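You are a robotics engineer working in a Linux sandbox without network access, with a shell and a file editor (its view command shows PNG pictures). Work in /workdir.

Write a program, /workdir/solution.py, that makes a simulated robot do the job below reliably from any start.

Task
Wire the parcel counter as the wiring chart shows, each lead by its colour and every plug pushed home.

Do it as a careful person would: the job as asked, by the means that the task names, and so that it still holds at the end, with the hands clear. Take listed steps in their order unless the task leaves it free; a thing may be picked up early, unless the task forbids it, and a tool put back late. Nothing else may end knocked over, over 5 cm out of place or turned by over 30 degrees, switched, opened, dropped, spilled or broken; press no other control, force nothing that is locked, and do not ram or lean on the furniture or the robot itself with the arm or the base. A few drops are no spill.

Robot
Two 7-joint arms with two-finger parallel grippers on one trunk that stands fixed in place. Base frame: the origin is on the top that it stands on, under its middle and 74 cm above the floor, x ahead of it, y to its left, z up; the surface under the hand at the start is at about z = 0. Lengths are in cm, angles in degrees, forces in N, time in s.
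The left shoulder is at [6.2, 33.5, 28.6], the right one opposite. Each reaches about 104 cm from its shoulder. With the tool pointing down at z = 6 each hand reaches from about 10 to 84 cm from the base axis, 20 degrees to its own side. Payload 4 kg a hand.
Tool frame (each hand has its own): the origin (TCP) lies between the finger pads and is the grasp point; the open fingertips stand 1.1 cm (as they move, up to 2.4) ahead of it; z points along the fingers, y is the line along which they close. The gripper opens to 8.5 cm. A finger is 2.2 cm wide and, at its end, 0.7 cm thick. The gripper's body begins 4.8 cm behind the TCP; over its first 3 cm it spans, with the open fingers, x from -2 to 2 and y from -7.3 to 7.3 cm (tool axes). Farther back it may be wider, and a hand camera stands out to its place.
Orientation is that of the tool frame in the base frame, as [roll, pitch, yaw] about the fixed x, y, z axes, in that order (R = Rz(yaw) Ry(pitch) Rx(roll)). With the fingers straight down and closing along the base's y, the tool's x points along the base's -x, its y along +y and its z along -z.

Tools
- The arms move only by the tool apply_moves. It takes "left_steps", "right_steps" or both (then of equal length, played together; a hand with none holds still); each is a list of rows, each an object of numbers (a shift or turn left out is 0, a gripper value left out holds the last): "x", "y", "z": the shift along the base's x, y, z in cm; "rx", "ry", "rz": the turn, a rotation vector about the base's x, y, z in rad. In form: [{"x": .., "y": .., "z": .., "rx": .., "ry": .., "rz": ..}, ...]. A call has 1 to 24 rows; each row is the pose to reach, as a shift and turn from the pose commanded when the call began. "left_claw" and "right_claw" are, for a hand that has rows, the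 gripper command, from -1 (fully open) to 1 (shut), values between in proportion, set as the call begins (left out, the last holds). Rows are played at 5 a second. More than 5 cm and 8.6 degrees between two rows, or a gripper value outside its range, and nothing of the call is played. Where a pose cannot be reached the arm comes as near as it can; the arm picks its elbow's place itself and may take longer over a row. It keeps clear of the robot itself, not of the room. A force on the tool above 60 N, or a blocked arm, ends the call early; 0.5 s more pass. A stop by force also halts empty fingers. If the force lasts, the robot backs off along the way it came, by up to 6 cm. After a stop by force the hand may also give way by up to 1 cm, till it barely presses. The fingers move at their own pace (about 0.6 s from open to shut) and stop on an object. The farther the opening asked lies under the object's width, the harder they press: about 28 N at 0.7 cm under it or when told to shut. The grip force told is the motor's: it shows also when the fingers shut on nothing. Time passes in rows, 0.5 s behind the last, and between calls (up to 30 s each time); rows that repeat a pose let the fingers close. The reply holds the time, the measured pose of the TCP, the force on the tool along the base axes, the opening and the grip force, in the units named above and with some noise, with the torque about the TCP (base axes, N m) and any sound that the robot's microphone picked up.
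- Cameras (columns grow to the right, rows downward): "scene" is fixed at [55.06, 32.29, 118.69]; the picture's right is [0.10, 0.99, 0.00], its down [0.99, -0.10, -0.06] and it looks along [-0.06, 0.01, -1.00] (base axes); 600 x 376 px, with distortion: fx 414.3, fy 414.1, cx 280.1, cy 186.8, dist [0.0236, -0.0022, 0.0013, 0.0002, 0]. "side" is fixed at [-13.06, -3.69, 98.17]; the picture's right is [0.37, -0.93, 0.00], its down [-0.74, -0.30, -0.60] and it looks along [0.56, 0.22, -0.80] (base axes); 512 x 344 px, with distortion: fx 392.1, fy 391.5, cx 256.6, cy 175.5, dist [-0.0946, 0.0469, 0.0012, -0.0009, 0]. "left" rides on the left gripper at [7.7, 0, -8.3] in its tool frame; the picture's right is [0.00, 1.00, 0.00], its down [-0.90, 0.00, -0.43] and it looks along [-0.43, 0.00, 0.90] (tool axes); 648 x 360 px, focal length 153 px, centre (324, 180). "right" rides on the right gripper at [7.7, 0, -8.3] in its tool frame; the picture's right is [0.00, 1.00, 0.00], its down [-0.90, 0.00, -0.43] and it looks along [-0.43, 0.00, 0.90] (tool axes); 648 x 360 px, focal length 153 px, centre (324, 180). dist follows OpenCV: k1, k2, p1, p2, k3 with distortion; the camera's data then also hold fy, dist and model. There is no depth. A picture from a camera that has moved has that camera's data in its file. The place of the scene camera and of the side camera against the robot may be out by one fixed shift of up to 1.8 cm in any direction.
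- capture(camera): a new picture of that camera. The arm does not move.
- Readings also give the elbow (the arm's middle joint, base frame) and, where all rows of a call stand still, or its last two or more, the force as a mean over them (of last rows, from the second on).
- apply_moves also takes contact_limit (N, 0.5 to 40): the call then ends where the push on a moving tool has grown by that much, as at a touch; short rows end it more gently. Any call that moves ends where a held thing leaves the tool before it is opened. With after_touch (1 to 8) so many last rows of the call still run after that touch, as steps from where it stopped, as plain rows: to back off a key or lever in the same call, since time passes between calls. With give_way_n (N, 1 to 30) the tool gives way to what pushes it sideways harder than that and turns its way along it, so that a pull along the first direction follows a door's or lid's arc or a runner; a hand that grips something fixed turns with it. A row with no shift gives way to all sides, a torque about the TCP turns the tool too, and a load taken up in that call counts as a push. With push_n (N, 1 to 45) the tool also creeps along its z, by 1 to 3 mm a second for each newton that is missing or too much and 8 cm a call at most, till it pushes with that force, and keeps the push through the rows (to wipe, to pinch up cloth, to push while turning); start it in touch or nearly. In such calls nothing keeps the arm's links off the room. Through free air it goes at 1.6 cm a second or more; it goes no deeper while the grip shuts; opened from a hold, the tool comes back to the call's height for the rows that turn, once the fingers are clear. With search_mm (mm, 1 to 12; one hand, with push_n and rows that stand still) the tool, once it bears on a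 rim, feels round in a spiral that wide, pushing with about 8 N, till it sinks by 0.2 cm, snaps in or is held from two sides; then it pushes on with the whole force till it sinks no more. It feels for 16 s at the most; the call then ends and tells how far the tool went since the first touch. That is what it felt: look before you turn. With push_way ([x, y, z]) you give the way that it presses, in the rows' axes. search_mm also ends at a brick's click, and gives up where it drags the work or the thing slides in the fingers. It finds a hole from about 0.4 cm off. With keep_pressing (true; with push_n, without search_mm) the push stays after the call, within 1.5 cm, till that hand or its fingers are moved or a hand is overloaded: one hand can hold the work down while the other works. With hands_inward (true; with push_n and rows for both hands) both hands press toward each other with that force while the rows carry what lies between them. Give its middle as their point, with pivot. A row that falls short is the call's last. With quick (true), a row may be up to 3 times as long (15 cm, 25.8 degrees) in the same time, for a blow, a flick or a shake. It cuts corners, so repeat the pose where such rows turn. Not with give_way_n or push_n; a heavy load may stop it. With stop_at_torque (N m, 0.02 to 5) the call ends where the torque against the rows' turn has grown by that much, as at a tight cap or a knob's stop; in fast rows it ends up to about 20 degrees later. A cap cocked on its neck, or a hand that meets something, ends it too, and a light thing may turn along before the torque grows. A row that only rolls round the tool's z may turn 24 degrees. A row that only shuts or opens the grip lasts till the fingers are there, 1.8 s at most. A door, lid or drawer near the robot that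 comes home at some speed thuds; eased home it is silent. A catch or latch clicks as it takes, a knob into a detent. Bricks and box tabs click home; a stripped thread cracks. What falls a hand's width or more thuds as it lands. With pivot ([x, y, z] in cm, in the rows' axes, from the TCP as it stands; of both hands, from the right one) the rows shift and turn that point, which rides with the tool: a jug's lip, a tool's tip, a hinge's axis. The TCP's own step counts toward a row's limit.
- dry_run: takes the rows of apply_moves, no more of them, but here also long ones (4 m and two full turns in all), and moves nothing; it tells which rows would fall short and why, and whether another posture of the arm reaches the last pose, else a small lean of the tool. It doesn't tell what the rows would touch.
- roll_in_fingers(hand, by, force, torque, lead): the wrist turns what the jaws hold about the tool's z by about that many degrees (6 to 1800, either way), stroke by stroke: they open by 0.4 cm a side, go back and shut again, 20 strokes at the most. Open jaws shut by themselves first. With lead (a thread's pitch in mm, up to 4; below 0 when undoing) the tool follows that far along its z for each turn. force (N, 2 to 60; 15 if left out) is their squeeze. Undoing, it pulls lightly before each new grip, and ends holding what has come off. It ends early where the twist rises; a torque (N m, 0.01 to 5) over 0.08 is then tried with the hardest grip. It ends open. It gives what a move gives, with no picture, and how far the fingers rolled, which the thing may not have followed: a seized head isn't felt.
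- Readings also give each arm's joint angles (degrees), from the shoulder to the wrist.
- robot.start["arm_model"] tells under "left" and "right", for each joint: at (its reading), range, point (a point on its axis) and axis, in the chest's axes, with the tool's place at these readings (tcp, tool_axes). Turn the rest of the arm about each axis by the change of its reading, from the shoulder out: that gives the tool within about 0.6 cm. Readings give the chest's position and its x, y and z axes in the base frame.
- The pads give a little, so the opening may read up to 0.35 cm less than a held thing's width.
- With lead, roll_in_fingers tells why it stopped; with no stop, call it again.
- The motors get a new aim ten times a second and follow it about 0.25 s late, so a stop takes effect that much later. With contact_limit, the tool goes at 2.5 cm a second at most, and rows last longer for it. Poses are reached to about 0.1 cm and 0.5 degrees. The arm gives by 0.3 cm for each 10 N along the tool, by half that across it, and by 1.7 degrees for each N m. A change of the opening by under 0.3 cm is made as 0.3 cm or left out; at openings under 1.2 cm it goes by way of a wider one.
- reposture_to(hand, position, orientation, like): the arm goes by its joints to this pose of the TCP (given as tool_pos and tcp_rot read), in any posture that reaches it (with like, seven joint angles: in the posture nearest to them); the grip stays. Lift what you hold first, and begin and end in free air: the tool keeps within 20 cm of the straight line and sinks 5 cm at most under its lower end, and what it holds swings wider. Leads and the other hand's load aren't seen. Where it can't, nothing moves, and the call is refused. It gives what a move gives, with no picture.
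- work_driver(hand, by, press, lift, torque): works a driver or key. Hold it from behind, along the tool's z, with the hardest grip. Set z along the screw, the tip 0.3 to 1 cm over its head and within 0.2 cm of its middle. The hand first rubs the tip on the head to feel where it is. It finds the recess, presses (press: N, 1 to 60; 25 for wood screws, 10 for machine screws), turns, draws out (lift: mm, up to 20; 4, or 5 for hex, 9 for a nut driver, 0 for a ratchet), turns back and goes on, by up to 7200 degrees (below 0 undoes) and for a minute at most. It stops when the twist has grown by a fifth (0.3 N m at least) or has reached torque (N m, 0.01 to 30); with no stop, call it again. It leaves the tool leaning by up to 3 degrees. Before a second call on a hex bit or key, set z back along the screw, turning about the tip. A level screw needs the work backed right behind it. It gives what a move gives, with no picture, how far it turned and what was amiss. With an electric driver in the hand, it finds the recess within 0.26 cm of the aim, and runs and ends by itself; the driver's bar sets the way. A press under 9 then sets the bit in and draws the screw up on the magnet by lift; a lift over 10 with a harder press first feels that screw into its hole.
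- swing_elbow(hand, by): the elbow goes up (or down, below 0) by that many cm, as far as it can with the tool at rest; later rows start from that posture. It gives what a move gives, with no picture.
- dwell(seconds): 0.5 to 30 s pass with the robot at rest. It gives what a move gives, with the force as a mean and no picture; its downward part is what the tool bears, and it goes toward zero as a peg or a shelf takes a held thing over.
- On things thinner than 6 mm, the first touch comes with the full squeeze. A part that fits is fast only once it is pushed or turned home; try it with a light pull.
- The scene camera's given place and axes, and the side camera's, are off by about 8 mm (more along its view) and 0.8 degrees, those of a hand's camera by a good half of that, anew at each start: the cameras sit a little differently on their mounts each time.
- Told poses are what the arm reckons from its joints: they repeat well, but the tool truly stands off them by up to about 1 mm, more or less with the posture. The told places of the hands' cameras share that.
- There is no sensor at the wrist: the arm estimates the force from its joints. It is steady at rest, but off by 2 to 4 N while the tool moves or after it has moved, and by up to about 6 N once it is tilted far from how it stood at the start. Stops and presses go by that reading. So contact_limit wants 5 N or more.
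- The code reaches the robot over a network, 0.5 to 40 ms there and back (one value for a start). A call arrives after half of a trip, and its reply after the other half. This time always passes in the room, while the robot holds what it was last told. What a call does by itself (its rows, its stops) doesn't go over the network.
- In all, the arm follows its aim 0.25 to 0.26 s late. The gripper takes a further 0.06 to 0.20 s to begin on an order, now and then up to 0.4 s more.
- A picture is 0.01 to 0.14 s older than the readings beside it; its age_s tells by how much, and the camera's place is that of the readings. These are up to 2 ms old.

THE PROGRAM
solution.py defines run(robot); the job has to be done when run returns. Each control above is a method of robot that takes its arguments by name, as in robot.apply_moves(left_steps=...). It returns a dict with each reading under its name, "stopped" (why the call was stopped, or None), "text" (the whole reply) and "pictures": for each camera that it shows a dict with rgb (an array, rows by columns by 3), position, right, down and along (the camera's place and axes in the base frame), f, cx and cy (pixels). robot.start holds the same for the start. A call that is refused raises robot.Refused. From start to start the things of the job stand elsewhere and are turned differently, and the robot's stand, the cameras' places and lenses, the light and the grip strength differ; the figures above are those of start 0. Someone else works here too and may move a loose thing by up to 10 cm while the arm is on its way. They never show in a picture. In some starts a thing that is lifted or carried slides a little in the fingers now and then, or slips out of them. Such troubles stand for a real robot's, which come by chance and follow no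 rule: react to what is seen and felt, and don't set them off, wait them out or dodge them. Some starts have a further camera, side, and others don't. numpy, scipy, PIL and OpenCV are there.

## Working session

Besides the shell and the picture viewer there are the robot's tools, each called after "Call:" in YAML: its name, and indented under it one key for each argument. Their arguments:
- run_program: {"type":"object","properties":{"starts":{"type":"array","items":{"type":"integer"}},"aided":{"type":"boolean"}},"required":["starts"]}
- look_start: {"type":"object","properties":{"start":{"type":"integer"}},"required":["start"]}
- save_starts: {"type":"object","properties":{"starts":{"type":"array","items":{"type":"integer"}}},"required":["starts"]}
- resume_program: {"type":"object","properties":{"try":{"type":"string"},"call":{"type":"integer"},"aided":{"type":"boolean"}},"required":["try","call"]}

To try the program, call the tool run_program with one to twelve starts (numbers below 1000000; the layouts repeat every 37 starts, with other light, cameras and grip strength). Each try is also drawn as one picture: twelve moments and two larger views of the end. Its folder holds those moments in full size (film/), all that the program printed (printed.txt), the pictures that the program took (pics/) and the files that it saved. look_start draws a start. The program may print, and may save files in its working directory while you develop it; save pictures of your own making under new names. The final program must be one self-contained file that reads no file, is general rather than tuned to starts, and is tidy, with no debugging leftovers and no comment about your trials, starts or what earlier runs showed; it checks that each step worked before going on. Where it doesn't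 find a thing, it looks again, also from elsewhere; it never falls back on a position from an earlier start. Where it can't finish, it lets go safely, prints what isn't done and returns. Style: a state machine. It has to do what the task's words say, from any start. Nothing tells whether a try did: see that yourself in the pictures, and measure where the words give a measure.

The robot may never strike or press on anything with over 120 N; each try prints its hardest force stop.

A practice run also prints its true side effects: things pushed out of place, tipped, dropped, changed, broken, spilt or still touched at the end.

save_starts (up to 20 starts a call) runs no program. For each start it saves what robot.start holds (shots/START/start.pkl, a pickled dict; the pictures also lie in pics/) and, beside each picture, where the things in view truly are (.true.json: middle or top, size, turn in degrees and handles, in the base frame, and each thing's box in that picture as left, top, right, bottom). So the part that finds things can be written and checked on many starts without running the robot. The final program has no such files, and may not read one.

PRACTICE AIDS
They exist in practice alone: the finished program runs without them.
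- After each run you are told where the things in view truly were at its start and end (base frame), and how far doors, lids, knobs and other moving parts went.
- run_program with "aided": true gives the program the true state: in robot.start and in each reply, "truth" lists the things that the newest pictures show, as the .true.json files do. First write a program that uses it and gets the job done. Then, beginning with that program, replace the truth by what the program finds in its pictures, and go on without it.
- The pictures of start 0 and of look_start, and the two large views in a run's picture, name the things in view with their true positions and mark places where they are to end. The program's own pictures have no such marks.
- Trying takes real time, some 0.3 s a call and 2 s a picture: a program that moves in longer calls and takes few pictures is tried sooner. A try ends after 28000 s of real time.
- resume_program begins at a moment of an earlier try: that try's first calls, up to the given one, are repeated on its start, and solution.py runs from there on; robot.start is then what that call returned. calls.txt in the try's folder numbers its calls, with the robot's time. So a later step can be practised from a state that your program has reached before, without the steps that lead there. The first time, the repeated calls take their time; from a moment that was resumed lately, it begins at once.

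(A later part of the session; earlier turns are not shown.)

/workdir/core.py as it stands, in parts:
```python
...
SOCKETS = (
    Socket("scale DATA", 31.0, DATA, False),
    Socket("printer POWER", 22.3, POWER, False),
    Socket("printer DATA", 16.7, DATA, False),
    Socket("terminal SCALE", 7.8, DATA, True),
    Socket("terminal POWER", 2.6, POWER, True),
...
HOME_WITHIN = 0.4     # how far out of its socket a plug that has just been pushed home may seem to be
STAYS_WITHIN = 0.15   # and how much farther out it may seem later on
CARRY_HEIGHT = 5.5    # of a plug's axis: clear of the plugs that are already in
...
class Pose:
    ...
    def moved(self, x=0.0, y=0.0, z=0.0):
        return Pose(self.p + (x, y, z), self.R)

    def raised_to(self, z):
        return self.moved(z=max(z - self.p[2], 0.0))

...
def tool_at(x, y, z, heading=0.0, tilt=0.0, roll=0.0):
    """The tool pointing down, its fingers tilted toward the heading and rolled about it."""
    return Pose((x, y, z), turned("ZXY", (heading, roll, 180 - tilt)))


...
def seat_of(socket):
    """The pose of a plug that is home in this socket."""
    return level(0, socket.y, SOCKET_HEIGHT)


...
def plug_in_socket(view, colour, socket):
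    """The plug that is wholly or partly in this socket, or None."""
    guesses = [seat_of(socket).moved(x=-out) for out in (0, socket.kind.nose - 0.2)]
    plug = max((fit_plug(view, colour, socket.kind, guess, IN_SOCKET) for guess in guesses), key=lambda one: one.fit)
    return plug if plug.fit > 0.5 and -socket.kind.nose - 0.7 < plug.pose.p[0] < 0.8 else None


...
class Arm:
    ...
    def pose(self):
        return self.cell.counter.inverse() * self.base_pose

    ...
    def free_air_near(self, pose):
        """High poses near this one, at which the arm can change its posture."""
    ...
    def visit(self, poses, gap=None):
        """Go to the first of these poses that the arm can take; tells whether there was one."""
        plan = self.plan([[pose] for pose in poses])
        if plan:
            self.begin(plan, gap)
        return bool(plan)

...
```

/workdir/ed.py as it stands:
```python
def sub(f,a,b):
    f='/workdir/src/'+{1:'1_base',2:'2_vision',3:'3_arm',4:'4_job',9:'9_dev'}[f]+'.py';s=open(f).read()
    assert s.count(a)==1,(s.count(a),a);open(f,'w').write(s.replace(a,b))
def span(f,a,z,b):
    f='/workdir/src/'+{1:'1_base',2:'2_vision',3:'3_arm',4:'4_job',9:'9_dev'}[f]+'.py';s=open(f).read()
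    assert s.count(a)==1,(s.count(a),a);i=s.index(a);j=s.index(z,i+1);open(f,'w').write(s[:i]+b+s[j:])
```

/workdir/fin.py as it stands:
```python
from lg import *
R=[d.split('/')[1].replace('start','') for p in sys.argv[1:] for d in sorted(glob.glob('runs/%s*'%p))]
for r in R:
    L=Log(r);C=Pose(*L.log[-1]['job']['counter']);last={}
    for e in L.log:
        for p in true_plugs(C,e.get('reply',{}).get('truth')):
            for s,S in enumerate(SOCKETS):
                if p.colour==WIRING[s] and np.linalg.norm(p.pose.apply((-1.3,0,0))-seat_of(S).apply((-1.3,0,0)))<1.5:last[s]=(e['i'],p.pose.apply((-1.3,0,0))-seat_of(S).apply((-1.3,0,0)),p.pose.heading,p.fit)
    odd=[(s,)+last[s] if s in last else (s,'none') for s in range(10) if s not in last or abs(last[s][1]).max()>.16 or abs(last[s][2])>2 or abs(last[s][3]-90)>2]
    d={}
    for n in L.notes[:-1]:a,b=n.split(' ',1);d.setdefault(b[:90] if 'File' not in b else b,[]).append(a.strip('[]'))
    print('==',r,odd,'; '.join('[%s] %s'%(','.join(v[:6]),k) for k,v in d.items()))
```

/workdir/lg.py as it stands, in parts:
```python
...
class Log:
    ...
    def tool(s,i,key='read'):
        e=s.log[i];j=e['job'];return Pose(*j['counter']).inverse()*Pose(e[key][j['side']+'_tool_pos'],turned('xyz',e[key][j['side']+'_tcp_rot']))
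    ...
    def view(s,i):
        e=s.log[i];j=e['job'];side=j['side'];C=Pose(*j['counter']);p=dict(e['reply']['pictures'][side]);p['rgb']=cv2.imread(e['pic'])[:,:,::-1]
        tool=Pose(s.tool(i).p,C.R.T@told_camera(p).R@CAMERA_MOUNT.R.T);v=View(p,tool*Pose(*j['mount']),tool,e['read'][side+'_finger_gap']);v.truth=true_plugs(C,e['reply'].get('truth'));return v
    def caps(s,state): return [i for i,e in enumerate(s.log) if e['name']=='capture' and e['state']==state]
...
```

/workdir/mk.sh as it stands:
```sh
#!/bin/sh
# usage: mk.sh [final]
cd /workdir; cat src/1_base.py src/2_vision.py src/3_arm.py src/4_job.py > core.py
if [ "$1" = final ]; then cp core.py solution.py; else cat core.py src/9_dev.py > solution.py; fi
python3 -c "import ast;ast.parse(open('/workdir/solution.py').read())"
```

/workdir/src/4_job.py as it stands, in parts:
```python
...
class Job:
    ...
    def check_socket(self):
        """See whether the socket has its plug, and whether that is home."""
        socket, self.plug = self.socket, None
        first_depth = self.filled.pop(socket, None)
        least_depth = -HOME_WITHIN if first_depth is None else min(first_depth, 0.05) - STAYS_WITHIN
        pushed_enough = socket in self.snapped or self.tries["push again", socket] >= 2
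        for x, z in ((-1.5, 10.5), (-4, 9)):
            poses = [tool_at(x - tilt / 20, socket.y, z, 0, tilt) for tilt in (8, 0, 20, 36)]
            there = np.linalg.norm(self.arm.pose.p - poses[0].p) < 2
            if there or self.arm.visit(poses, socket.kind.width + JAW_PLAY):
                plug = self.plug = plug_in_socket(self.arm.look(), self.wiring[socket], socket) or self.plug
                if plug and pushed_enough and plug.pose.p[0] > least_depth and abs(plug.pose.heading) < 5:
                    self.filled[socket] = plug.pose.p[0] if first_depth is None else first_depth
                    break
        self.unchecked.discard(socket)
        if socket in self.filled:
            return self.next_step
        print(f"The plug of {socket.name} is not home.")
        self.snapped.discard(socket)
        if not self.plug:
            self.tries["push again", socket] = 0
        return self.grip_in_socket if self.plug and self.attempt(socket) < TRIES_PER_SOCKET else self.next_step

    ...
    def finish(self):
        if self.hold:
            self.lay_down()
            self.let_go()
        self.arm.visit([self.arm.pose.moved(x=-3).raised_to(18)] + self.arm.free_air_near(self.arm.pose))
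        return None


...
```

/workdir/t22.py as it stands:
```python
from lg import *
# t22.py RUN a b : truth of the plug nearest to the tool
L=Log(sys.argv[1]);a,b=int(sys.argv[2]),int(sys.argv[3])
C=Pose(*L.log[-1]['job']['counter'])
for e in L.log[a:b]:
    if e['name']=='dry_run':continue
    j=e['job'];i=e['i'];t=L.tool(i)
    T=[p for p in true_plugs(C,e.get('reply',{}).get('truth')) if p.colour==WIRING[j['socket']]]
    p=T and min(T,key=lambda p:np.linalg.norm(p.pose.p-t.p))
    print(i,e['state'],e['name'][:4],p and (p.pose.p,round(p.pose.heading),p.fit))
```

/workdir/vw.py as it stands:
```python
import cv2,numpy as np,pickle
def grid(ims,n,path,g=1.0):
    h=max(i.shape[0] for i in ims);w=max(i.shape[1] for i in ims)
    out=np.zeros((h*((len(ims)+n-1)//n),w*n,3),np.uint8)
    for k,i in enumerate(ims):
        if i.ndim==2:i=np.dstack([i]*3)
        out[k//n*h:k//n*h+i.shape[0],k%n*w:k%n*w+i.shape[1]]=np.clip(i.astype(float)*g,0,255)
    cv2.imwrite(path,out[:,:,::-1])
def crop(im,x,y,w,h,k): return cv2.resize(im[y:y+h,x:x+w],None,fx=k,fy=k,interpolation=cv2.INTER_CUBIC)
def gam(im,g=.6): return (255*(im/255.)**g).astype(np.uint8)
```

```bash
cd /workdir && cat > t30.py <<'EOF'
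from lg import *
for a in sys.argv[1:]:
    r,ss=a.split(':');L=Log(r)
    for s in map(int,ss):
      for i in L.caps('check_socket'):
        if L.log[i]['job']['socket']!=s:continue
        v=L.view(i);S=SOCKETS[s];p=plug_in_socket(v,WIRING[s],S);t=min([t for t in v.truth if t.colour==WIRING[s]],key=lambda t:np.linalg.norm(t.pose.p-seat_of(S).p))
        print(r,s,i,'tool',v.tool.p-seat_of(S).p,round(np.degrees(np.arccos(-v.tool.R[2,2]))),'seen',p and (p.pose.p-seat_of(S).p),p and '%.1f fit %.2f'%(p.pose.heading,p.fit),'true',t.pose.p-seat_of(S).p,round(t.pose.heading),t.fit,np.round(L.log[i]['read']['left_joint angles']))
EOF
python3 t30.py 016_82:127 016_85:7 016_91:2; python3 t22.py 016_85 274 293
```

```text
016_82 1 236 tool [-2.57  0.03  7.63] 7 seen [ 0.03 -0.01 -0.  ] -0.6 fit 1.00 true [ 0.01 -0.14  0.  ] 0 90 [ -18.   52.  -14.   64.    5.   61. -128.]
016_82 1 311 tool [-1.92 -0.04  7.55] 8 seen [-0.21 -0.11 -0.  ] -0.0 fit 1.00 true [ 0.01 -0.14  0.  ] 0 90 [ 143.  -64.  119.   65. -130.  -71.   28.]
016_82 1 314 tool [-4.34 -0.07  6.03] 8 seen [-0.21 -0.12 -0.  ] -0.8 fit 1.00 true [ 0.01 -0.14  0.  ] 0 90 [ 140.  -64.  119.   70. -129.  -68.   28.]
016_82 1 324 tool [-2.4  -0.08  7.4 ] 7 seen [-0.16 -0.11 -0.  ] -0.0 fit 1.00 true [ 0.01 -0.14  0.  ] 0 90 [ 143.  -65.  118.   64. -130.  -72.   28.]
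016_82 1 327 tool [-4.38  0.01  6.01] 8 seen [-0.23 -0.11 -0.  ] -0.9 fit 1.00 true [ 0.01 -0.14  0.  ] 0 90 [ 140.  -64.  119.   70. -130.  -68.   28.]
016_82 1 337 tool [-2.5  -0.12  7.25] 7 seen [-0.2  -0.09 -0.  ] -0.5 fit 1.00 true [ 0.01 -0.14  0.  ] 0 89 [ 143.  -65.  119.   65. -130.  -72.   28.]
016_82 1 452 tool [-1.87 -0.01  7.51] 8 seen [-0.06 -0.04 -0.  ] -0.3 fit 1.00 true [ 0.01 -0.14  0.  ] 0 89 [ -30.   60.  -48.   63. -142.  -66.   33.]
016_82 2 255 tool [-2.25  0.04  7.64] 7 seen [ 0.04  0.04 -0.01] -0.1 fit 1.00 true [ 0.04 -0.06  0.  ] 0 90 [ -16.   47.  -15.   76.    7.   54. -133.]
016_82 2 340 tool [-1.96  0.    7.5 ] 8 seen [-0.15 -0.06 -0.01] 0.1 fit 0.96 true [ 0.04 -0.06  0.  ] 0 90 [ 142.  -60.  119.   78. -130.  -65.   20.]
016_82 2 343 tool [-4.44 -0.05  6.01] 8 seen [-0.18 -0.04 -0.01] 0.5 fit 0.99 true [ 0.04 -0.06  0.  ] 0 90 [ 138.  -60.  119.   82. -129.  -62.   20.]
016_82 2 353 tool [-2.43 -0.05  7.33] 7 seen [-0.12 -0.08 -0.01] -0.1 fit 0.99 true [ 0.04 -0.06  0.  ] 0 90 [ 142.  -60.  119.   77. -130.  -66.   20.]
016_82 2 356 tool [-4.43 -0.03  6.03] 8 seen [-0.17 -0.03 -0.01] 0.2 fit 1.00 true [ 0.04 -0.06  0.  ] 0 90 [ 138.  -60.  119.   82. -129.  -62.   20.]
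016_82 2 366 tool [-2.57  0.04  7.3 ] 7 seen [-0.13 -0.06 -0.01] -0.8 fit 1.00 true [ 0.04 -0.06  0.  ] 0 90 [ 142.  -60.  119.   78. -130.  -66.   20.]
016_82 2 449 tool [-1.95 -0.05  7.58] 8 seen [-0.03 -0.02 -0.01] -0.7 fit 1.00 true [ 0.04 -0.06  0.  ] 0 90 [ -31.   55.  -48.   76. -142.  -60.   26.]
016_82 7 97 tool [-2.33 -0.02  7.55] 7 seen [-0.02 -0.01 -0.  ] 0.1 fit 0.98 true [-0.04 -0.07  0.  ] 0 89 [  59.   30.   44.  120.  -40.   38. -123.]
016_82 7 383 tool [-2.52 -0.    7.55] 20 seen [-0.2  -0.06 -0.01] -0.7 fit 0.93 true [-0.04 -0.07  0.  ] 0 89 [ 161.  -30.  130.  133. -113.  -17.  -42.]
016_82 7 386 tool [-4.44  0.03  6.06] 8 seen [-0.17 -0.07 -0.01] -0.1 fit 0.97 true [-0.04 -0.07  0.  ] 0 89 [ 162.  -37.  123.  126. -126.  -36.  -32.]
016_82 7 405 tool [-2.35 -0.13  7.33] 7 seen [-0.09 -0.01 -0.  ] 0.2 fit 0.97 true [-0.04 -0.07  0.  ] 0 90 [  -4.   33.  -44.  118. -142.  -36.  -19.]
016_82 7 408 tool [-4.33  0.03  6.06] 8 seen [-0.08 -0.04 -0.01] -0.0 fit 1.00 true [-0.04 -0.07  0.  ] 0 90 [  -5.   32.  -42.  123. -140.  -30.  -21.]
016_82 7 419 tool [-2.38 -0.09  7.4 ] 8 seen [-0.09 -0.02 -0.  ] 0.2 fit 0.97 true [-0.04 -0.07  0.  ] 0 90 [  -6.   33.  -44.  119. -141.  -34.  -20.]
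016_82 7 433 tool [-1.9   0.04  7.44] 8 seen [-0.06 -0.04 -0.  ] -0.4 fit 1.00 true [-0.04 -0.07  0.  ] 0 90 [  -6.   34.  -45.  118. -141.  -35.  -20.]
016_85 7 92 tool [-2.85  0.11  7.42] 9 seen [ 0.08  0.14 -0.  ] 0.0 fit 0.94 true [0.15 0.07 0.  ] 0 91 [-128.  -34. -128.  118.  130.  -44.   77.]
016_85 7 317 tool [-1.92 -0.06  7.52] 8 seen [-0.12  0.1  -0.  ] -0.2 fit 0.92 true [0.15 0.07 0.  ] 0 91 [ 42.  28.  31. 117. 147. -35.  57.]
016_85 7 320 tool [-4.41 -0.12  6.03] 8 seen [-0.11  0.07 -0.  ] -0.5 fit 0.92 true [0.15 0.07 0.  ] 0 91 [ 39.  28.  28. 122. 144. -30.  62.]
016_85 7 331 tool [-2.38  0.06  7.16] 7 seen [-0.12  0.11 -0.  ] 0.5 fit 0.92 true [0.15 0.07 0.  ] 0 91 [ 42.  29.  31. 117. 147. -35.  56.]
016_85 7 334 tool [-4.42  0.01  6.02] 8 seen [-0.14  0.11 -0.01] 0.2 fit 0.94 true [0.15 0.07 0.  ] 0 91 [ 40.  28.  29. 122. 144. -31.  61.]
016_85 7 345 tool [-2.32  0.1   7.27] 6 seen [-0.11  0.11 -0.  ] 0.6 fit 0.93 true [0.15 0.07 0.  ] 0 91 [ 43.  30.  32. 116. 148. -37.  55.]
016_85 7 385 tool [-1.95 -0.03  7.51] 8 seen [-0.11  0.09 -0.  ] 0.1 fit 0.92 true [0.15 0.07 0.  ] 0 91 [ 43.  29.  32. 117. 146. -35.  57.]
016_91 2 207 tool [-2.36  0.13  7.57] 7 seen [ 0.05  0.05 -0.01] 0.1 fit 1.00 true [0.06 0.11 0.  ] 0 90 [ -12.   46.   -7.   76.   -1.   54. -128.]
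016_91 2 303 tool [-1.94 -0.02  7.59] 8 seen [-0.39 -0.08 -0.01] 5.3 fit 1.00 true [-0.37 -0.03 -0.1 ] 6 94 [ -14.   46.  -11.   77.    2.   52. -130.]
016_91 2 306 tool [-4.42 -0.04  6.04] 8 seen [-0.41 -0.1  -0.01] 5.6 fit 1.00 true [-0.37 -0.03 -0.1 ] 6 94 [ -16.   46.  -11.   81.    2.   49. -128.]
016_91 2 318 tool [-2.2   0.14  7.33] 6 seen [-0.    0.02 -0.01] -0.1 fit 1.00 true [0.06 0.11 0.  ] 0 91 [ -12.   47.   -9.   75.    2.   55. -130.]
016_91 2 321 tool [-4.36  0.02  6.02] 8 seen [-0.01  0.02 -0.01] -0.8 fit 1.00 true [0.06 0.11 0.  ] 0 91 [ -15.   46.  -10.   81.    1.   49. -127.]
016_91 2 332 tool [-2.11  0.16  7.27] 7 seen [ 0.06  0.07 -0.01] 0.4 fit 1.00 true [0.06 0.11 0.  ] 0 90 [ -12.   47.   -8.   75.    1.   55. -129.]
016_91 2 396 tool [-1.94  0.04  7.43] 8 seen [ 0.04  0.04 -0.01] -0.5 fit 1.00 true [0.06 0.11 0.  ] 0 90 [ -15.   47.  -13.   76.    4.   53. -131.]
274 plan_grip appl (array([-5.79,  3.9 ,  0.9 ]), -34, 78)
275 grip_plug appl (array([-5.79,  3.9 ,  0.9 ]), -34, 78)
276 grip_plug appl (array([-5.8 ,  3.88,  0.9 ]), -35, 79)
277 grip_plug capt (array([-5.8 ,  3.88,  0.9 ]), -35, 79)
278 carry_plug appl (array([-2.31,  2.62,  3.  ]), -1, 79)
279 aim_plug capt (array([-2.31,  2.62,  3.  ]), -1, 79)
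280 aim_plug appl (array([-1.39,  2.71,  3.3 ]), 0, 79)
281 push_plug appl (array([-0.83,  2.71,  3.4 ]), 0, 79)
282 push_plug appl (array([-0.55,  2.71,  3.4 ]), 0, 78)
283 push_plug appl (array([-0.4 ,  2.71,  3.4 ]), 0, 79)
284 draw_back appl (array([-0.48,  2.64,  3.4 ]), 0, 80)
285 draw_back appl (array([-2.31,  2.64,  2.9 ]), 0, 81)
286 aim_plug capt (array([-2.31,  2.64,  2.9 ]), 0, 81)
287 aim_plug appl (array([-1.32,  2.64,  3.2 ]), 0, 81)
288 aim_plug appl (array([-1.47,  2.78,  3.3 ]), 0, 80)
289 feel_for_socket appl (array([-0.48,  2.66,  3.5 ]), 1, 78)
290 push_plug appl (array([-0.48,  2.64,  3.3 ]), 0, 81)
291 push_plug appl (array([-0.33,  2.64,  3.3 ]), 0, 81)
292 let_go appl (array([-0.48,  2.64,  3.1 ]), 0, 87)
```

```bash
cd /workdir && python3 - <<'EOF'
from ed import *
sub(1,"STAYS_WITHIN = 0.15 ","STAYS_WITHIN = 0.22 ")
sub(4,"abs(plug.pose.heading) < 5:","abs(plug.pose.heading) < 4:")
sub(4,"self.arm.visit([self.arm.pose.moved(x=-3).raised_to(18)] + self.arm.free_air_near(self.arm.pose))",
 "self.arm.visit(self.arm.free_air_near(tool_at(-8, 0, 0)) + self.arm.free_air_near(self.arm.pose))")
EOF
./mk.sh; python3 mock.py 5 34 | cut -c1-500
```

```text
5 [ 41. -19.] 0 {'dry': 83, 'move': 161, 'rep': 43, 'pic': 85} t382 cpu8 R:calibr o0 e1.00* | R:survey o2 e1.00* | R:survey o2 e0.90* | R:survey o0 e1.00* | sv6 | R:inspec8 o0 e1.00* | R:go_ove8 o3 e0.83 | R:choose9 o0 e1.00* | R:go_ove7 o3 e0.79 | R:go_ove6 o6 e0.92* | R:choose5 o0 e1.00* | R:go_ove4 o0 e1.00* | R:go_ove3 o4 e0.43 | L:go_ove0 o2 e0.74 | R:check_7 o0 e1.00* | Every plug is home.
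34 [41.  1.] 0 {'dry': 82, 'move': 173, 'pic': 89, 'rep': 12} t344 cpu5 sv6 | R:go_ove9 o2 e1.00* | R:go_ove9 o3 e0.88 | R:go_ove8 o6 e0.77* | R:go_ove7 o3 e1.00 | R:go_ove6 o2 e0.97 | R:park6 o0 e1.00* | L:go_ove1 o3 e0.72 | L:go_ove3 o2 e1.00 | L:go_ove0 o3 e0.11 | R:check_8 o0 e1.00* | R:check_9 o0 e1.00* | Every plug is home.
```

Call:
run_program:
  starts: [95,96,99,100,101,102,104,106,109,92]
  aided: true

```text
start 95: the program ran to its end; ended at 367 s after 319 calls; force stops 0; side effects: none; picture: runs/017_start95/film.png
truly, at the start (base frame, cm): yellow lead middle [53.8, 61.0, 0.4]; yellow plug middle [63.0, 56.3, 0.6], turned -131.0 degrees; yellow plug middle [60.3, 51.9, 0.6], turned -133.0 degrees; red lead middle [49.0, 50.6, 0.3]; red plug middle [56.5, 42.8, 0.7], turned -152.0 degrees; red plug middle [51.6, 40.0, 0.7], turned -152.0 degrees; green lead middle [39.2, 38.9, 0.3]; green plug middle [49.2, 34.6, 0.6], turned -128.0 degrees; green plug middle [45.7, 30.2, 0.6], turned -128.0 degrees; blue lead middle [25.9, 22.5, 0.3]; blue plug middle [33.9, 15.0, 0.7], turned -148.0 degrees; blue plug middle [29.2, 12.0, 0.7], turned -148.0 degrees; orange lead middle [14.1, 14.0, 0.3]; orange plug middle [21.1, 5.5, 0.7], turned -156.0 degrees; orange plug middle [15.9, 3.2, 0.7], turned -156.0 degrees
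truly, at the end (base frame, cm): yellow lead middle [57.2, 42.1, 1.3]; yellow plug middle [72.2, 43.8, 2.9], turned -135.0 degrees; yellow plug middle [55.8, 27.3, 3.0], turned -135.0 degrees; red lead middle [52.2, 37.7, 1.3]; red plug middle [66.1, 37.6, 3.0], turned -135.0 degrees; red plug middle [52.2, 23.6, 3.0], turned -135.0 degrees; green lead middle [48.1, 33.7, 1.2]; green plug middle [62.1, 33.6, 3.0], turned -135.0 degrees; green plug middle [48.5, 20.0, 3.0], turned -135.0 degrees; blue lead middle [34.3, 20.5, 1.3]; blue plug middle [44.9, 16.1, 3.0], turned -135.0 degrees; blue plug middle [38.2, 9.4, 3.0], turned -135.0 degrees; orange lead middle [22.7, 8.9, 1.3]; orange plug middle [33.7, 4.9, 3.0], turned -135.0 degrees; orange plug middle [26.4, -2.4, 3.0], turned -135.0 degrees
1 notes; [319] Every plug is home. (510 s real)

start 96: the program ran to its end; ended at 375 s after 313 calls; force stops 0; side effects: none; picture: runs/017_start96/film.png
truly, at the start (base frame, cm): yellow lead middle [54.7, 62.3, 0.3]; yellow plug middle [65.5, 62.4, 0.6], turned -105.0 degrees; yellow plug middle [64.1, 56.9, 0.6], turned -105.0 degrees; red lead middle [57.9, 51.1, 0.3]; red plug middle [66.4, 43.8, 0.7], turned -162.0 degrees; red plug middle [61.1, 42.0, 0.7], turned -162.0 degrees; green lead middle [41.5, 38.1, 0.8]; green plug middle [52.7, 36.2, 0.6], turned -113.0 degrees; green plug middle [50.5, 31.0, 0.6], turned -113.0 degrees; blue lead middle [32.8, 38.6, 0.3]; blue plug middle [42.4, 33.3, 0.7], turned -133.0 degrees; blue plug middle [38.6, 29.2, 0.7], turned -133.0 degrees; orange lead middle [19.3, 18.1, 0.3]; orange plug middle [26.3, 9.7, 0.7], turned -155.0 degrees; orange plug middle [21.2, 7.3, 0.7], turned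 -155.0 degrees
truly, at the end (base frame, cm): yellow lead middle [60.6, 45.6, 1.5]; yellow plug middle [75.8, 47.3, 3.0], turned -135.0 degrees; yellow plug middle [59.4, 30.9, 3.0], turned -135.0 degrees; red lead middle [55.0, 40.1, 1.4]; red plug middle [55.7, 27.2, 3.0], turned -135.0 degrees; green lead middle [51.4, 37.6, 1.7]; green plug middle [65.7, 37.2, 3.0], turned -135.0 degrees; green plug middle [52.0, 23.5, 3.0], turned -135.0 degrees; blue lead middle [37.4, 23.6, 1.3]; blue plug middle [48.5, 19.7, 3.0], turned -135.0 degrees; blue plug middle [41.8, 13.0, 3.0], turned -135.0 degrees; orange lead middle [26.3, 12.5, 1.3]; orange plug middle [37.2, 8.4, 3.0], turned -135.0 degrees; orange plug middle [29.9, 1.2, 3.0], turned -135.0 degrees
1 notes; [313] Every plug is home. (509 s real)

start 99: the program ran to its end; ended at 318 s after 290 calls; force stops 0; side effects: none; picture: runs/017_start99/film.png
truly, at the start (base frame, cm): yellow lead middle [67.2, 62.2, 0.4]; yellow plug middle [77.9, 60.8, 0.6], turned -112.0 degrees; yellow plug middle [75.8, 55.6, 0.6], turned -112.0 degrees; red lead middle [60.8, 55.0, 0.4]; red plug middle [64.6, 44.9, 0.7], turned -174.0 degrees; red plug middle [59.1, 44.4, 0.7], turned -175.0 degrees; green lead middle [52.1, 42.4, 0.3]; green plug middle [62.5, 37.9, 0.6], turned -135.0 degrees; green plug middle [58.5, 33.9, 0.6], turned -135.0 degrees; blue lead middle [36.9, 30.8, 0.3]; blue plug middle [43.0, 21.6, 0.7], turned -161.0 degrees; blue plug middle [37.7, 19.8, 0.7], turned -161.0 degrees; orange lead middle [16.5, 14.0, 0.3]; orange plug middle [26.7, 10.0, 0.7], turned -126.0 degrees; orange plug middle [23.4, 5.5, 0.7], turned -126.0 degrees
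truly, at the end (base frame, cm): yellow lead middle [64.6, 48.7, 1.9]; yellow plug middle [79.3, 50.8, 3.0], turned -135.0 degrees; yellow plug middle [62.9, 34.4, 3.0], turned -135.0 degrees; red lead middle [58.3, 41.8, 1.4]; red plug middle [73.1, 44.6, 3.0], turned -134.0 degrees; red plug middle [59.2, 30.7, 3.0], turned -135.0 degrees; green lead middle [54.7, 40.2, 1.1]; green plug middle [69.2, 40.7, 3.0], turned -135.0 degrees; green plug middle [55.6, 27.1, 3.0], turned -135.0 degrees; blue lead middle [41.4, 27.5, 1.3]; blue plug middle [52.0, 23.2, 3.0], turned -135.0 degrees; blue plug middle [45.3, 16.5, 3.0], turned -135.0 degrees; orange lead middle [29.8, 16.0, 1.3]; orange plug middle [40.8, 12.0, 3.0], turned -135.0 degrees; orange plug middle [33.5, 4.7, 3.0], turned -135.0 degrees
1 notes; [290] Every plug is home. (483 s real)

start 100: the program ran to its end; ended at 342 s after 290 calls; force stops 0; side effects: none; picture: runs/017_start100/film.png
truly, at the start (base frame, cm): yellow lead middle [58.4, 63.4, 0.4]; yellow plug middle [69.5, 62.4, 0.6], turned -110.0 degrees; yellow plug middle [67.0, 57.4, 0.6], turned -109.0 degrees; red lead middle [51.5, 53.6, 0.4]; red plug middle [61.8, 51.1, 0.7], turned -121.0 degrees; red plug middle [59.5, 45.9, 0.7], turned -122.0 degrees; green lead middle [41.5, 39.4, 0.4]; green plug middle [52.3, 38.4, 0.6], turned -111.0 degrees; green plug middle [50.3, 33.1, 0.6], turned -111.0 degrees; blue lead middle [36.4, 35.1, 0.3]; blue plug middle [44.6, 27.8, 0.7], turned -146.0 degrees; blue plug middle [40.0, 24.7, 0.7], turned -146.0 degrees; orange lead middle [17.4, 22.9, 0.3]; orange plug middle [26.3, 16.3, 0.7], turned -141.0 degrees; orange plug middle [21.9, 12.8, 0.7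], turned -141.0 degrees
truly, at the end (base frame, cm): yellow lead middle [64.2, 49.1, 1.2]; yellow plug middle [79.3, 50.8, 3.0], turned -135.0 degrees; yellow plug middle [62.9, 34.4, 3.0], turned -135.0 degrees; red lead middle [59.4, 45.0, 1.3]; red plug middle [73.2, 44.6, 3.0], turned -135.0 degrees; red plug middle [59.2, 30.7, 3.0], turned -135.0 degrees; green lead middle [54.3, 39.2, 1.3]; green plug middle [69.2, 40.7, 3.0], turned -135.0 degrees; green plug middle [55.6, 27.1, 3.0], turned -135.0 degrees; blue lead middle [42.3, 28.1, 1.4]; blue plug middle [52.0, 23.2, 3.0], turned -135.0 degrees; blue plug middle [45.3, 16.5, 3.0], turned -135.0 degrees; orange lead middle [29.8, 16.0, 1.3]; orange plug middle [40.7, 12.0, 3.0], turned -135.0 degrees; orange plug middle [33.5, 4.7, 3.0], turned -135.0 degrees
2 notes; [290] Every plug is home. (532 s real)

start 101: the program ran to its end; ended at 356 s after 311 calls; force stops 0; side effects: none; picture: runs/017_start101/film.png
truly, at the start (base frame, cm): yellow lead middle [68.0, 63.9, 0.3]; yellow plug middle [75.4, 56.0, 0.6], turned -152.0 degrees; yellow plug middle [70.5, 53.3, 0.6], turned -152.0 degrees; red lead middle [55.2, 55.4, 0.3]; red plug middle [65.2, 51.3, 0.7], turned -126.0 degrees; red plug middle [62.0, 46.7, 0.7], turned -128.0 degrees; green lead middle [47.6, 44.9, 0.3]; green plug middle [58.2, 42.0, 0.6], turned -118.0 degrees; green plug middle [55.2, 37.3, 0.6], turned -122.0 degrees; blue lead middle [41.7, 33.7, 0.3]; blue plug middle [51.2, 28.2, 0.7], turned -134.0 degrees; blue plug middle [47.3, 24.2, 0.7], turned -134.0 degrees; orange lead middle [22.5, 16.2, 0.3]; orange plug middle [31.4, 9.7, 0.7], turned -141.0 degrees; orange plug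 middle [27.0, 6.2, 0.7], turned -141.0 degrees
truly, at the end (base frame, cm): yellow lead middle [64.3, 49.2, 1.4]; yellow plug middle [79.3, 50.8, 3.0], turned -135.0 degrees; yellow plug middle [62.9, 34.4, 3.0], turned -135.0 degrees; red lead middle [59.1, 44.6, 1.3]; red plug middle [73.2, 44.6, 3.0], turned -135.0 degrees; red plug middle [59.2, 30.7, 3.0], turned -135.0 degrees; green lead middle [55.3, 40.8, 1.3]; green plug middle [69.2, 40.7, 3.0], turned -135.0 degrees; green plug middle [55.6, 27.1, 3.0], turned -135.0 degrees; blue lead middle [41.0, 27.2, 1.3]; blue plug middle [52.0, 23.2, 3.0], turned -135.0 degrees; blue plug middle [45.3, 16.5, 3.0], turned -135.0 degrees; orange lead middle [29.8, 16.0, 1.3]; orange plug middle [40.8, 12.0, 3.0], turned -135.0 degrees; orange plug middle [33.5, 4.7, 3.0], turned -135.0 degrees
1 notes; [311] Every plug is home. (507 s real)

start 102: the program ran to its end; ended at 398 s after 330 calls; force stops 0; side effects: none; picture: runs/017_start102/film.png
truly, at the start (base frame, cm): yellow lead middle [65.0, 56.0, 0.3]; yellow plug middle [75.8, 55.1, 0.6], turned -110.0 degrees; yellow plug middle [73.9, 49.8, 0.6], turned -110.0 degrees; red lead middle [54.3, 48.7, 0.3]; red plug middle [64.2, 44.7, 0.7], turned -124.0 degrees; red plug middle [61.1, 40.1, 0.7], turned -126.0 degrees; green lead middle [45.2, 41.7, 0.4]; green plug middle [55.2, 37.5, 0.6], turned -127.0 degrees; green plug middle [51.7, 33.0, 0.6], turned -129.0 degrees; blue lead middle [32.4, 30.4, 0.3]; blue plug middle [42.9, 27.2, 0.7], turned -122.0 degrees; blue plug middle [39.9, 22.4, 0.7], turned -122.0 degrees; orange lead middle [18.0, 12.2, 0.3]; orange plug middle [28.9, 10.7, 0.7], turned -113.0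 degrees; orange plug middle [26.7, 5.6, 0.7], turned -113.0 degrees
truly, at the end (base frame, cm): yellow lead middle [64.5, 49.4, 1.9]; yellow plug middle [79.3, 50.8, 3.0], turned -135.0 degrees; yellow plug middle [62.9, 34.4, 3.0], turned -135.0 degrees; red lead middle [59.7, 42.2, 2.7]; red plug middle [73.1, 44.6, 3.0], turned -134.0 degrees; red plug middle [59.2, 30.7, 3.0], turned 45.0 degrees; green lead middle [55.5, 40.2, 1.4]; green plug middle [69.2, 40.7, 3.0], turned -135.0 degrees; green plug middle [55.6, 27.1, 3.0], turned -135.0 degrees; blue lead middle [41.0, 27.2, 1.3]; blue plug middle [52.0, 23.2, 3.0], turned -135.0 degrees; blue plug middle [45.3, 16.5, 3.0], turned -135.0 degrees; orange lead middle [29.8, 16.0, 1.3]; orange plug middle [40.8, 12.0, 3.0], turned -135.0 degrees; orange plug middle [33.5, 4.7, 3.0], turned -135.0 degrees
4 notes; [330] Every plug is home. (571 s real)

start 104: the program ran to its end; ended at 632 s after 512 calls; force stops 1, the hardest at 60 N; side effects: none; picture: runs/017_start104/film.png
truly, at the start (base frame, cm): yellow lead middle [66.4, 68.8, 0.3]; yellow plug middle [71.2, 59.1, 0.6], turned -169.0 degrees; yellow plug middle [65.7, 58.0, 0.6], turned -169.0 degrees; red lead middle [51.3, 52.2, 0.3]; red plug middle [61.1, 47.6, 0.7], turned -130.0 degrees; red plug middle [57.6, 43.3, 0.7], turned -130.0 degrees; green lead middle [44.2, 41.3, 0.3]; green plug middle [50.4, 32.5, 0.6], turned -160.0 degrees; green plug middle [45.2, 30.5, 0.6], turned -160.0 degrees; blue lead middle [31.5, 27.8, 0.3]; blue plug middle [40.5, 21.9, 0.7], turned -133.0 degrees; blue plug middle [36.7, 17.8, 0.7], turned -133.0 degrees; orange lead middle [18.5, 26.7, 0.3]; orange plug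 middle [28.3, 21.7, 0.7], turned -132.0 degrees; orange plug middle [24.5, 17.5, 0.7], turned -132.0 degrees
truly, at the end (base frame, cm): yellow lead middle [64.3, 49.4, 2.5]; yellow plug middle [79.3, 50.8, 3.0], turned -135.0 degrees; yellow plug middle [62.9, 34.4, 3.0], turned -135.0 degrees; red lead middle [58.2, 45.1, 1.9]; red plug middle [65.9, 45.4, 0.9], turned 58.0 degrees; red plug middle [59.2, 30.7, 3.0], turned -135.0 degrees; green lead middle [55.1, 40.8, 1.8]; green plug middle [69.2, 40.7, 3.0], turned -135.0 degrees; green plug middle [55.6, 27.1, 3.0], turned -136.0 degrees; blue lead middle [42.9, 26.8, 1.5]; blue plug middle [45.3, 16.5, 3.0], turned -135.0 degrees; blue plug middle [52.0, 23.2, 3.0], turned -135.0 degrees; orange lead middle [29.5, 15.6, 1.3]; orange plug middle [40.8, 12.0, 3.0], turned -135.0 degrees; orange plug middle [33.5, 4.7, 3.0], turned -135.0 degrees
20 notes; [512] Not done, no plug is home in: printer POWER (874 s real)

start 106: the program ran to its end; ended at 453 s after 386 calls; force stops 0; side effects: none; picture: runs/017_start106/film.png
truly, at the start (base frame, cm): yellow lead middle [68.6, 69.2, 0.3]; yellow plug middle [73.4, 59.5, 0.6], turned -169.0 degrees; yellow plug middle [67.9, 58.4, 0.6], turned -169.0 degrees; red lead middle [54.0, 45.7, 0.4]; red plug middle [63.3, 40.1, 0.7], turned -136.0 degrees; red plug middle [59.2, 36.2, 0.7], turned -138.0 degrees; green lead middle [46.2, 37.9, 0.4]; green plug middle [56.1, 32.9, 0.6], turned -131.0 degrees; green plug middle [51.9, 28.9, 0.6], turned -132.0 degrees; blue lead middle [36.6, 31.7, 0.4]; blue plug middle [41.0, 21.7, 0.7], turned -171.0 degrees; blue plug middle [35.5, 20.7, 0.7], turned -172.0 degrees; orange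 lead middle [15.3, 9.9, 0.3]; orange plug middle [26.3, 9.8, 0.7], turned -106.0 degrees; orange plug middle [24.8, 4.4, 0.7], turned -105.0 degrees
truly, at the end (base frame, cm): yellow lead middle [64.2, 49.1, 1.3]; yellow plug middle [79.3, 50.8, 3.0], turned -135.0 degrees; yellow plug middle [62.9, 34.4, 3.0], turned -135.0 degrees; red lead middle [57.9, 42.9, 1.4]; red plug middle [73.2, 44.6, 3.0], turned -135.0 degrees; red plug middle [59.2, 30.7, 3.0], turned -135.0 degrees; green lead middle [55.5, 40.7, 1.2]; green plug middle [69.2, 40.7, 3.0], turned -135.0 degrees; green plug middle [55.6, 27.1, 3.0], turned -135.0 degrees; blue lead middle [43.5, 28.6, 1.3]; blue plug middle [52.0, 23.2, 3.0], turned -135.0 degrees; blue plug middle [45.3, 16.5, 3.0], turned -135.0 degrees; orange lead middle [34.4, 16.4, 2.2]; orange plug middle [40.7, 12.1, 3.1], turned -138.0 degrees; orange plug middle [33.5, 4.7, 3.0], turned -135.0 degrees
9 notes; [386] Every plug is home. (655 s real)

start 109: the program ran to its end; ended at 390 s after 347 calls; force stops 0; side effects: none; picture: runs/017_start109/film.png
truly, at the start (base frame, cm): yellow lead middle [70.0, 61.1, 0.3]; yellow plug middle [75.9, 52.0, 0.6], turned -162.0 degrees; yellow plug middle [70.5, 50.3, 0.6], turned -162.0 degrees; red lead middle [47.7, 46.8, 0.3]; red plug middle [58.2, 44.5, 0.7], turned -116.0 degrees; red plug middle [55.8, 39.6, 0.7], turned -121.0 degrees; green lead middle [40.4, 38.3, 0.4]; green plug middle [51.3, 35.3, 0.6], turned -118.0 degrees; green plug middle [47.8, 30.9, 0.6], turned -120.0 degrees; blue lead middle [34.6, 26.3, 0.3]; blue plug middle [42.4, 18.3, 0.7], turned -148.0 degrees; blue plug middle [37.5, 15.8, 0.7], turned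 -151.0 degrees; orange lead middle [21.5, 13.3, 0.3]; orange plug middle [32.5, 13.6, 0.7], turned -104.0 degrees; orange plug middle [31.2, 8.1, 0.7], turned -104.0 degrees
truly, at the end (base frame, cm): yellow lead middle [64.6, 49.6, 2.2]; yellow plug middle [79.3, 50.8, 3.0], turned -135.0 degrees; yellow plug middle [62.9, 34.4, 3.0], turned -135.0 degrees; red lead middle [59.6, 41.8, 1.6]; red plug middle [73.2, 44.6, 3.0], turned 23.0 degrees; red plug middle [59.2, 30.7, 3.0], turned 44.0 degrees; green lead middle [55.8, 40.5, 2.0]; green plug middle [69.0, 40.7, 3.1], turned -131.0 degrees; green plug middle [55.6, 27.1, 3.0], turned -135.0 degrees; blue lead middle [41.4, 27.6, 1.3]; blue plug middle [52.0, 23.2, 3.0], turned -135.0 degrees; blue plug middle [45.3, 16.5, 3.0], turned -135.0 degrees; orange lead middle [29.4, 15.6, 1.3]; orange plug middle [40.8, 12.0, 3.0], turned -135.0 degrees; orange plug middle [33.5, 4.7, 3.0], turned -135.0 degrees
3 notes; [347] Every plug is home. (582 s real)

start 92: the program ran to its end; ended at 578 s after 512 calls; force stops 0; side effects: none; picture: runs/017_start92/film.png
truly, at the start (base frame, cm): yellow lead middle [54.5, 51.6, 0.4]; yellow plug middle [59.8, 42.1, 0.6], turned -166.0 degrees; yellow plug middle [54.4, 40.7, 0.6], turned -166.0 degrees; red lead middle [51.5, 43.0, 0.3]; red plug middle [59.2, 35.3, 0.7], turned -150.0 degrees; red plug middle [54.3, 32.5, 0.7], turned -150.0 degrees; green lead middle [35.2, 31.0, 0.3]; green plug middle [45.4, 27.3, 0.6], turned -125.0 degrees; green plug middle [42.2, 22.7, 0.6], turned -125.0 degrees; blue lead middle [16.5, 14.3, 0.3]; blue plug middle [27.4, 15.0, 0.7], turned -101.0 degrees; blue plug middle [26.4,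 9.5, 0.7], turned -101.0 degrees; orange lead middle [9.2, 12.4, 0.4]; orange plug middle [15.6, 3.4, 0.7], turned -160.0 degrees; orange plug middle [10.4, 1.5, 0.7], turned -160.0 degrees
truly, at the end (base frame, cm): yellow lead middle [50.3, 35.1, 1.4]; yellow plug middle [65.2, 36.7, 3.0], turned -135.0 degrees; yellow plug middle [48.7, 20.3, 3.0], turned -135.0 degrees; red lead middle [44.8, 30.4, 1.3]; red plug middle [59.0, 30.5, 3.0], turned -135.0 degrees; red plug middle [45.1, 16.6, 3.0], turned -135.0 degrees; green lead middle [41.2, 26.7, 1.2]; green plug middle [55.1, 26.6, 3.0], turned -135.0 degrees; green plug middle [41.4, 12.9, 3.0], turned -135.0 degrees; blue lead middle [26.8, 13.0, 1.3]; blue plug middle [37.9, 9.1, 3.0], turned -135.0 degrees; blue plug middle [31.1, 2.4, 3.0], turned -135.0 degrees; orange lead middle [15.1, -2.2, 1.8]; orange plug middle [19.3, -9.5, 3.0], turned -135.0 degrees; orange plug middle [26.3, -2.1, 3.1], turned -130.0 degrees
13 notes; [512] Every plug is home. (820 s real)
```

```bash
cd /workdir && ls && wc -l src/*.py && cat mk.sh && python3 fin.py 017
```

```text
base_dev.py
cal2.py
cal6.pkl
core.py
ed.py
exp1.py
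fin.py
geo.py
head_dev.py
lg.py
m1.txt
m2.txt
mall.sh
mf.py
mk.sh
mock.py
mounts.pkl
mounts2.pkl
pfit.py
pics
plotlay.py
rowfind.py
rs.py
runs
seq.py
sh.py
shots
sock.py
solution.py
src
start0
t1.py
t10.py
t11.py
t12.py
t13.py
t14.py
t15.py
t16.py
t17.py
t18.py
t19.py
t2.py
t20.py
t21.py
t22.py
t23.py
t24.py
t25.py
t26.py
t27.py
t28.py
t29.py
t3.py
t30.py
t4.py
t5.py
t6.py
t7.py
t8.py
t9.py
tr.py
v
vw.py
  155 src/1_base.py
  473 src/2_vision.py
  323 src/3_arm.py
  574 src/4_job.py
   44 src/9_dev.py
 1569 total
#!/bin/sh
# usage: mk.sh [final]
cd /workdir; cat src/1_base.py src/2_vision.py src/3_arm.py src/4_job.py > core.py
if [ "$1" = final ]; then cp core.py solution.py; else cat core.py src/9_dev.py > solution.py; fi
python3 -c "import ast;ast.parse(open('/workdir/solution.py').read())"
== 017_100 [(0, 289, array([ 0.16, -0.03,  0.  ]), np.float64(-0.07511398607291411), 90), (1, 289, array([ 0.17, -0.03,  0.  ]), np.float64(-0.07511398607291411), 90)] [179] ~shift_plug 4 aside
== 017_101 [] 
== 017_102 [(4, 329, array([-0.02,  0.02, -0.  ]), np.float64(-179.94927508306102), 90)] [230] ~shift_plug 3 aside; [272] No snap at terminal SCALE.; [278] The plug of terminal SCALE is not home.
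== 017_104 [(1, 324, array([-0.75, -0.03, -0.5 ]), np.float64(-179.95483884927202), 105)] [83] ~shift_plug 7 aside; [172] ~shift_plug 5 aside; [217] ~shift_plug 2 aside; [232] ~shift_plug 1 aside; [317,324] No snap at printer POWER.; [326] ~shift_plug 1 ; [339,384,406,429] grip_plug: stopped in row 9 (left hand): the force on the tool changed by as much as was a; [350,361,395] grip_plug: stopped in row 8 (left hand): the force on the tool changed by as much as was a; [371,416] ~rake_plug 1 ; [373,418] rake_plug: stopped in row 8 (left hand): the force on the tool changed by as much as was a; [456] ~shift_plug 2 
== 017_106 [(8, 385, array([-0.03,  0.1 ,  0.1 ]), np.float64(-2.9440784636991224), 88)] [161,328,342] The plug of router LAN is not home.; [283,303] The blue plug is no longer where it was seen.; [319] No loose blue plug was found for router LAN.; [336,350] No snap at router LAN.
== 017_109 [(1, 346, array([ 0.04, -0.01,  0.  ]), np.float64(158.02722818847855), 90), (2, 346, array([-0.12, -0.13,  0.1 ]), np.float64(4.0272281884785475), 88), (4, 346, array([-0.02, -0.04,  0.  ]), np.float64(179.02722818847857), 89)] [103] ~shift_plug 5 aside; [274] ~shift_plug 1 aside
== 017_92 [(0, 511, array([ 0.34, -0.02, -0.  ]), np.float64(-0.15438816513795287), 90), (1, 511, array([ 0.27, -0.08, -0.  ]), np.float64(-0.15438816513795287), 89), (2, 511, array([ 0.3,  0. , -0. ]), np.float64(-0.15438816513795287), 90), (3, 511, array([ 0.21, -0.08, -0.  ]), np.float64(-0.15438816513795287), 90), (4, 511, array([ 0.22, -0.04, -0.  ]), np.float64(-0.15438816513795287), 90), (5, 511, array([ 0.25, -0.07, -0.  ]), np.float64(-0.15438816513795287), 90), (6, 511, array([ 0.25, -0.04, -0.  ]), np.float64(-0.15438816513795287), 91), (8, 511, array([-0.08, -0.27,  0.1 ]), np.float64(4.845611834862055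), 88), (9, 511, array([ 0.18, -0.14, -0.  ]), np.float64(-0.15438816513795287), 90)] [71,99] ~rake_plug 9 ; [109] choose_plug: the left arm fell short of its goal; [122,183,216] ~shift_plug 9 ; [217] shift_plug: the plug slipped out of the fingers; [233] grip_plug: stopped in row 8 (left hand): the force on the tool changed by as much as was a; [401,408] No snap at printer POWER.; [417] The plug of printer POWER is not home.; [429] ~shift_plug 1 
== 017_95 [] 
== 017_96 [] 
== 017_99 [] 
```

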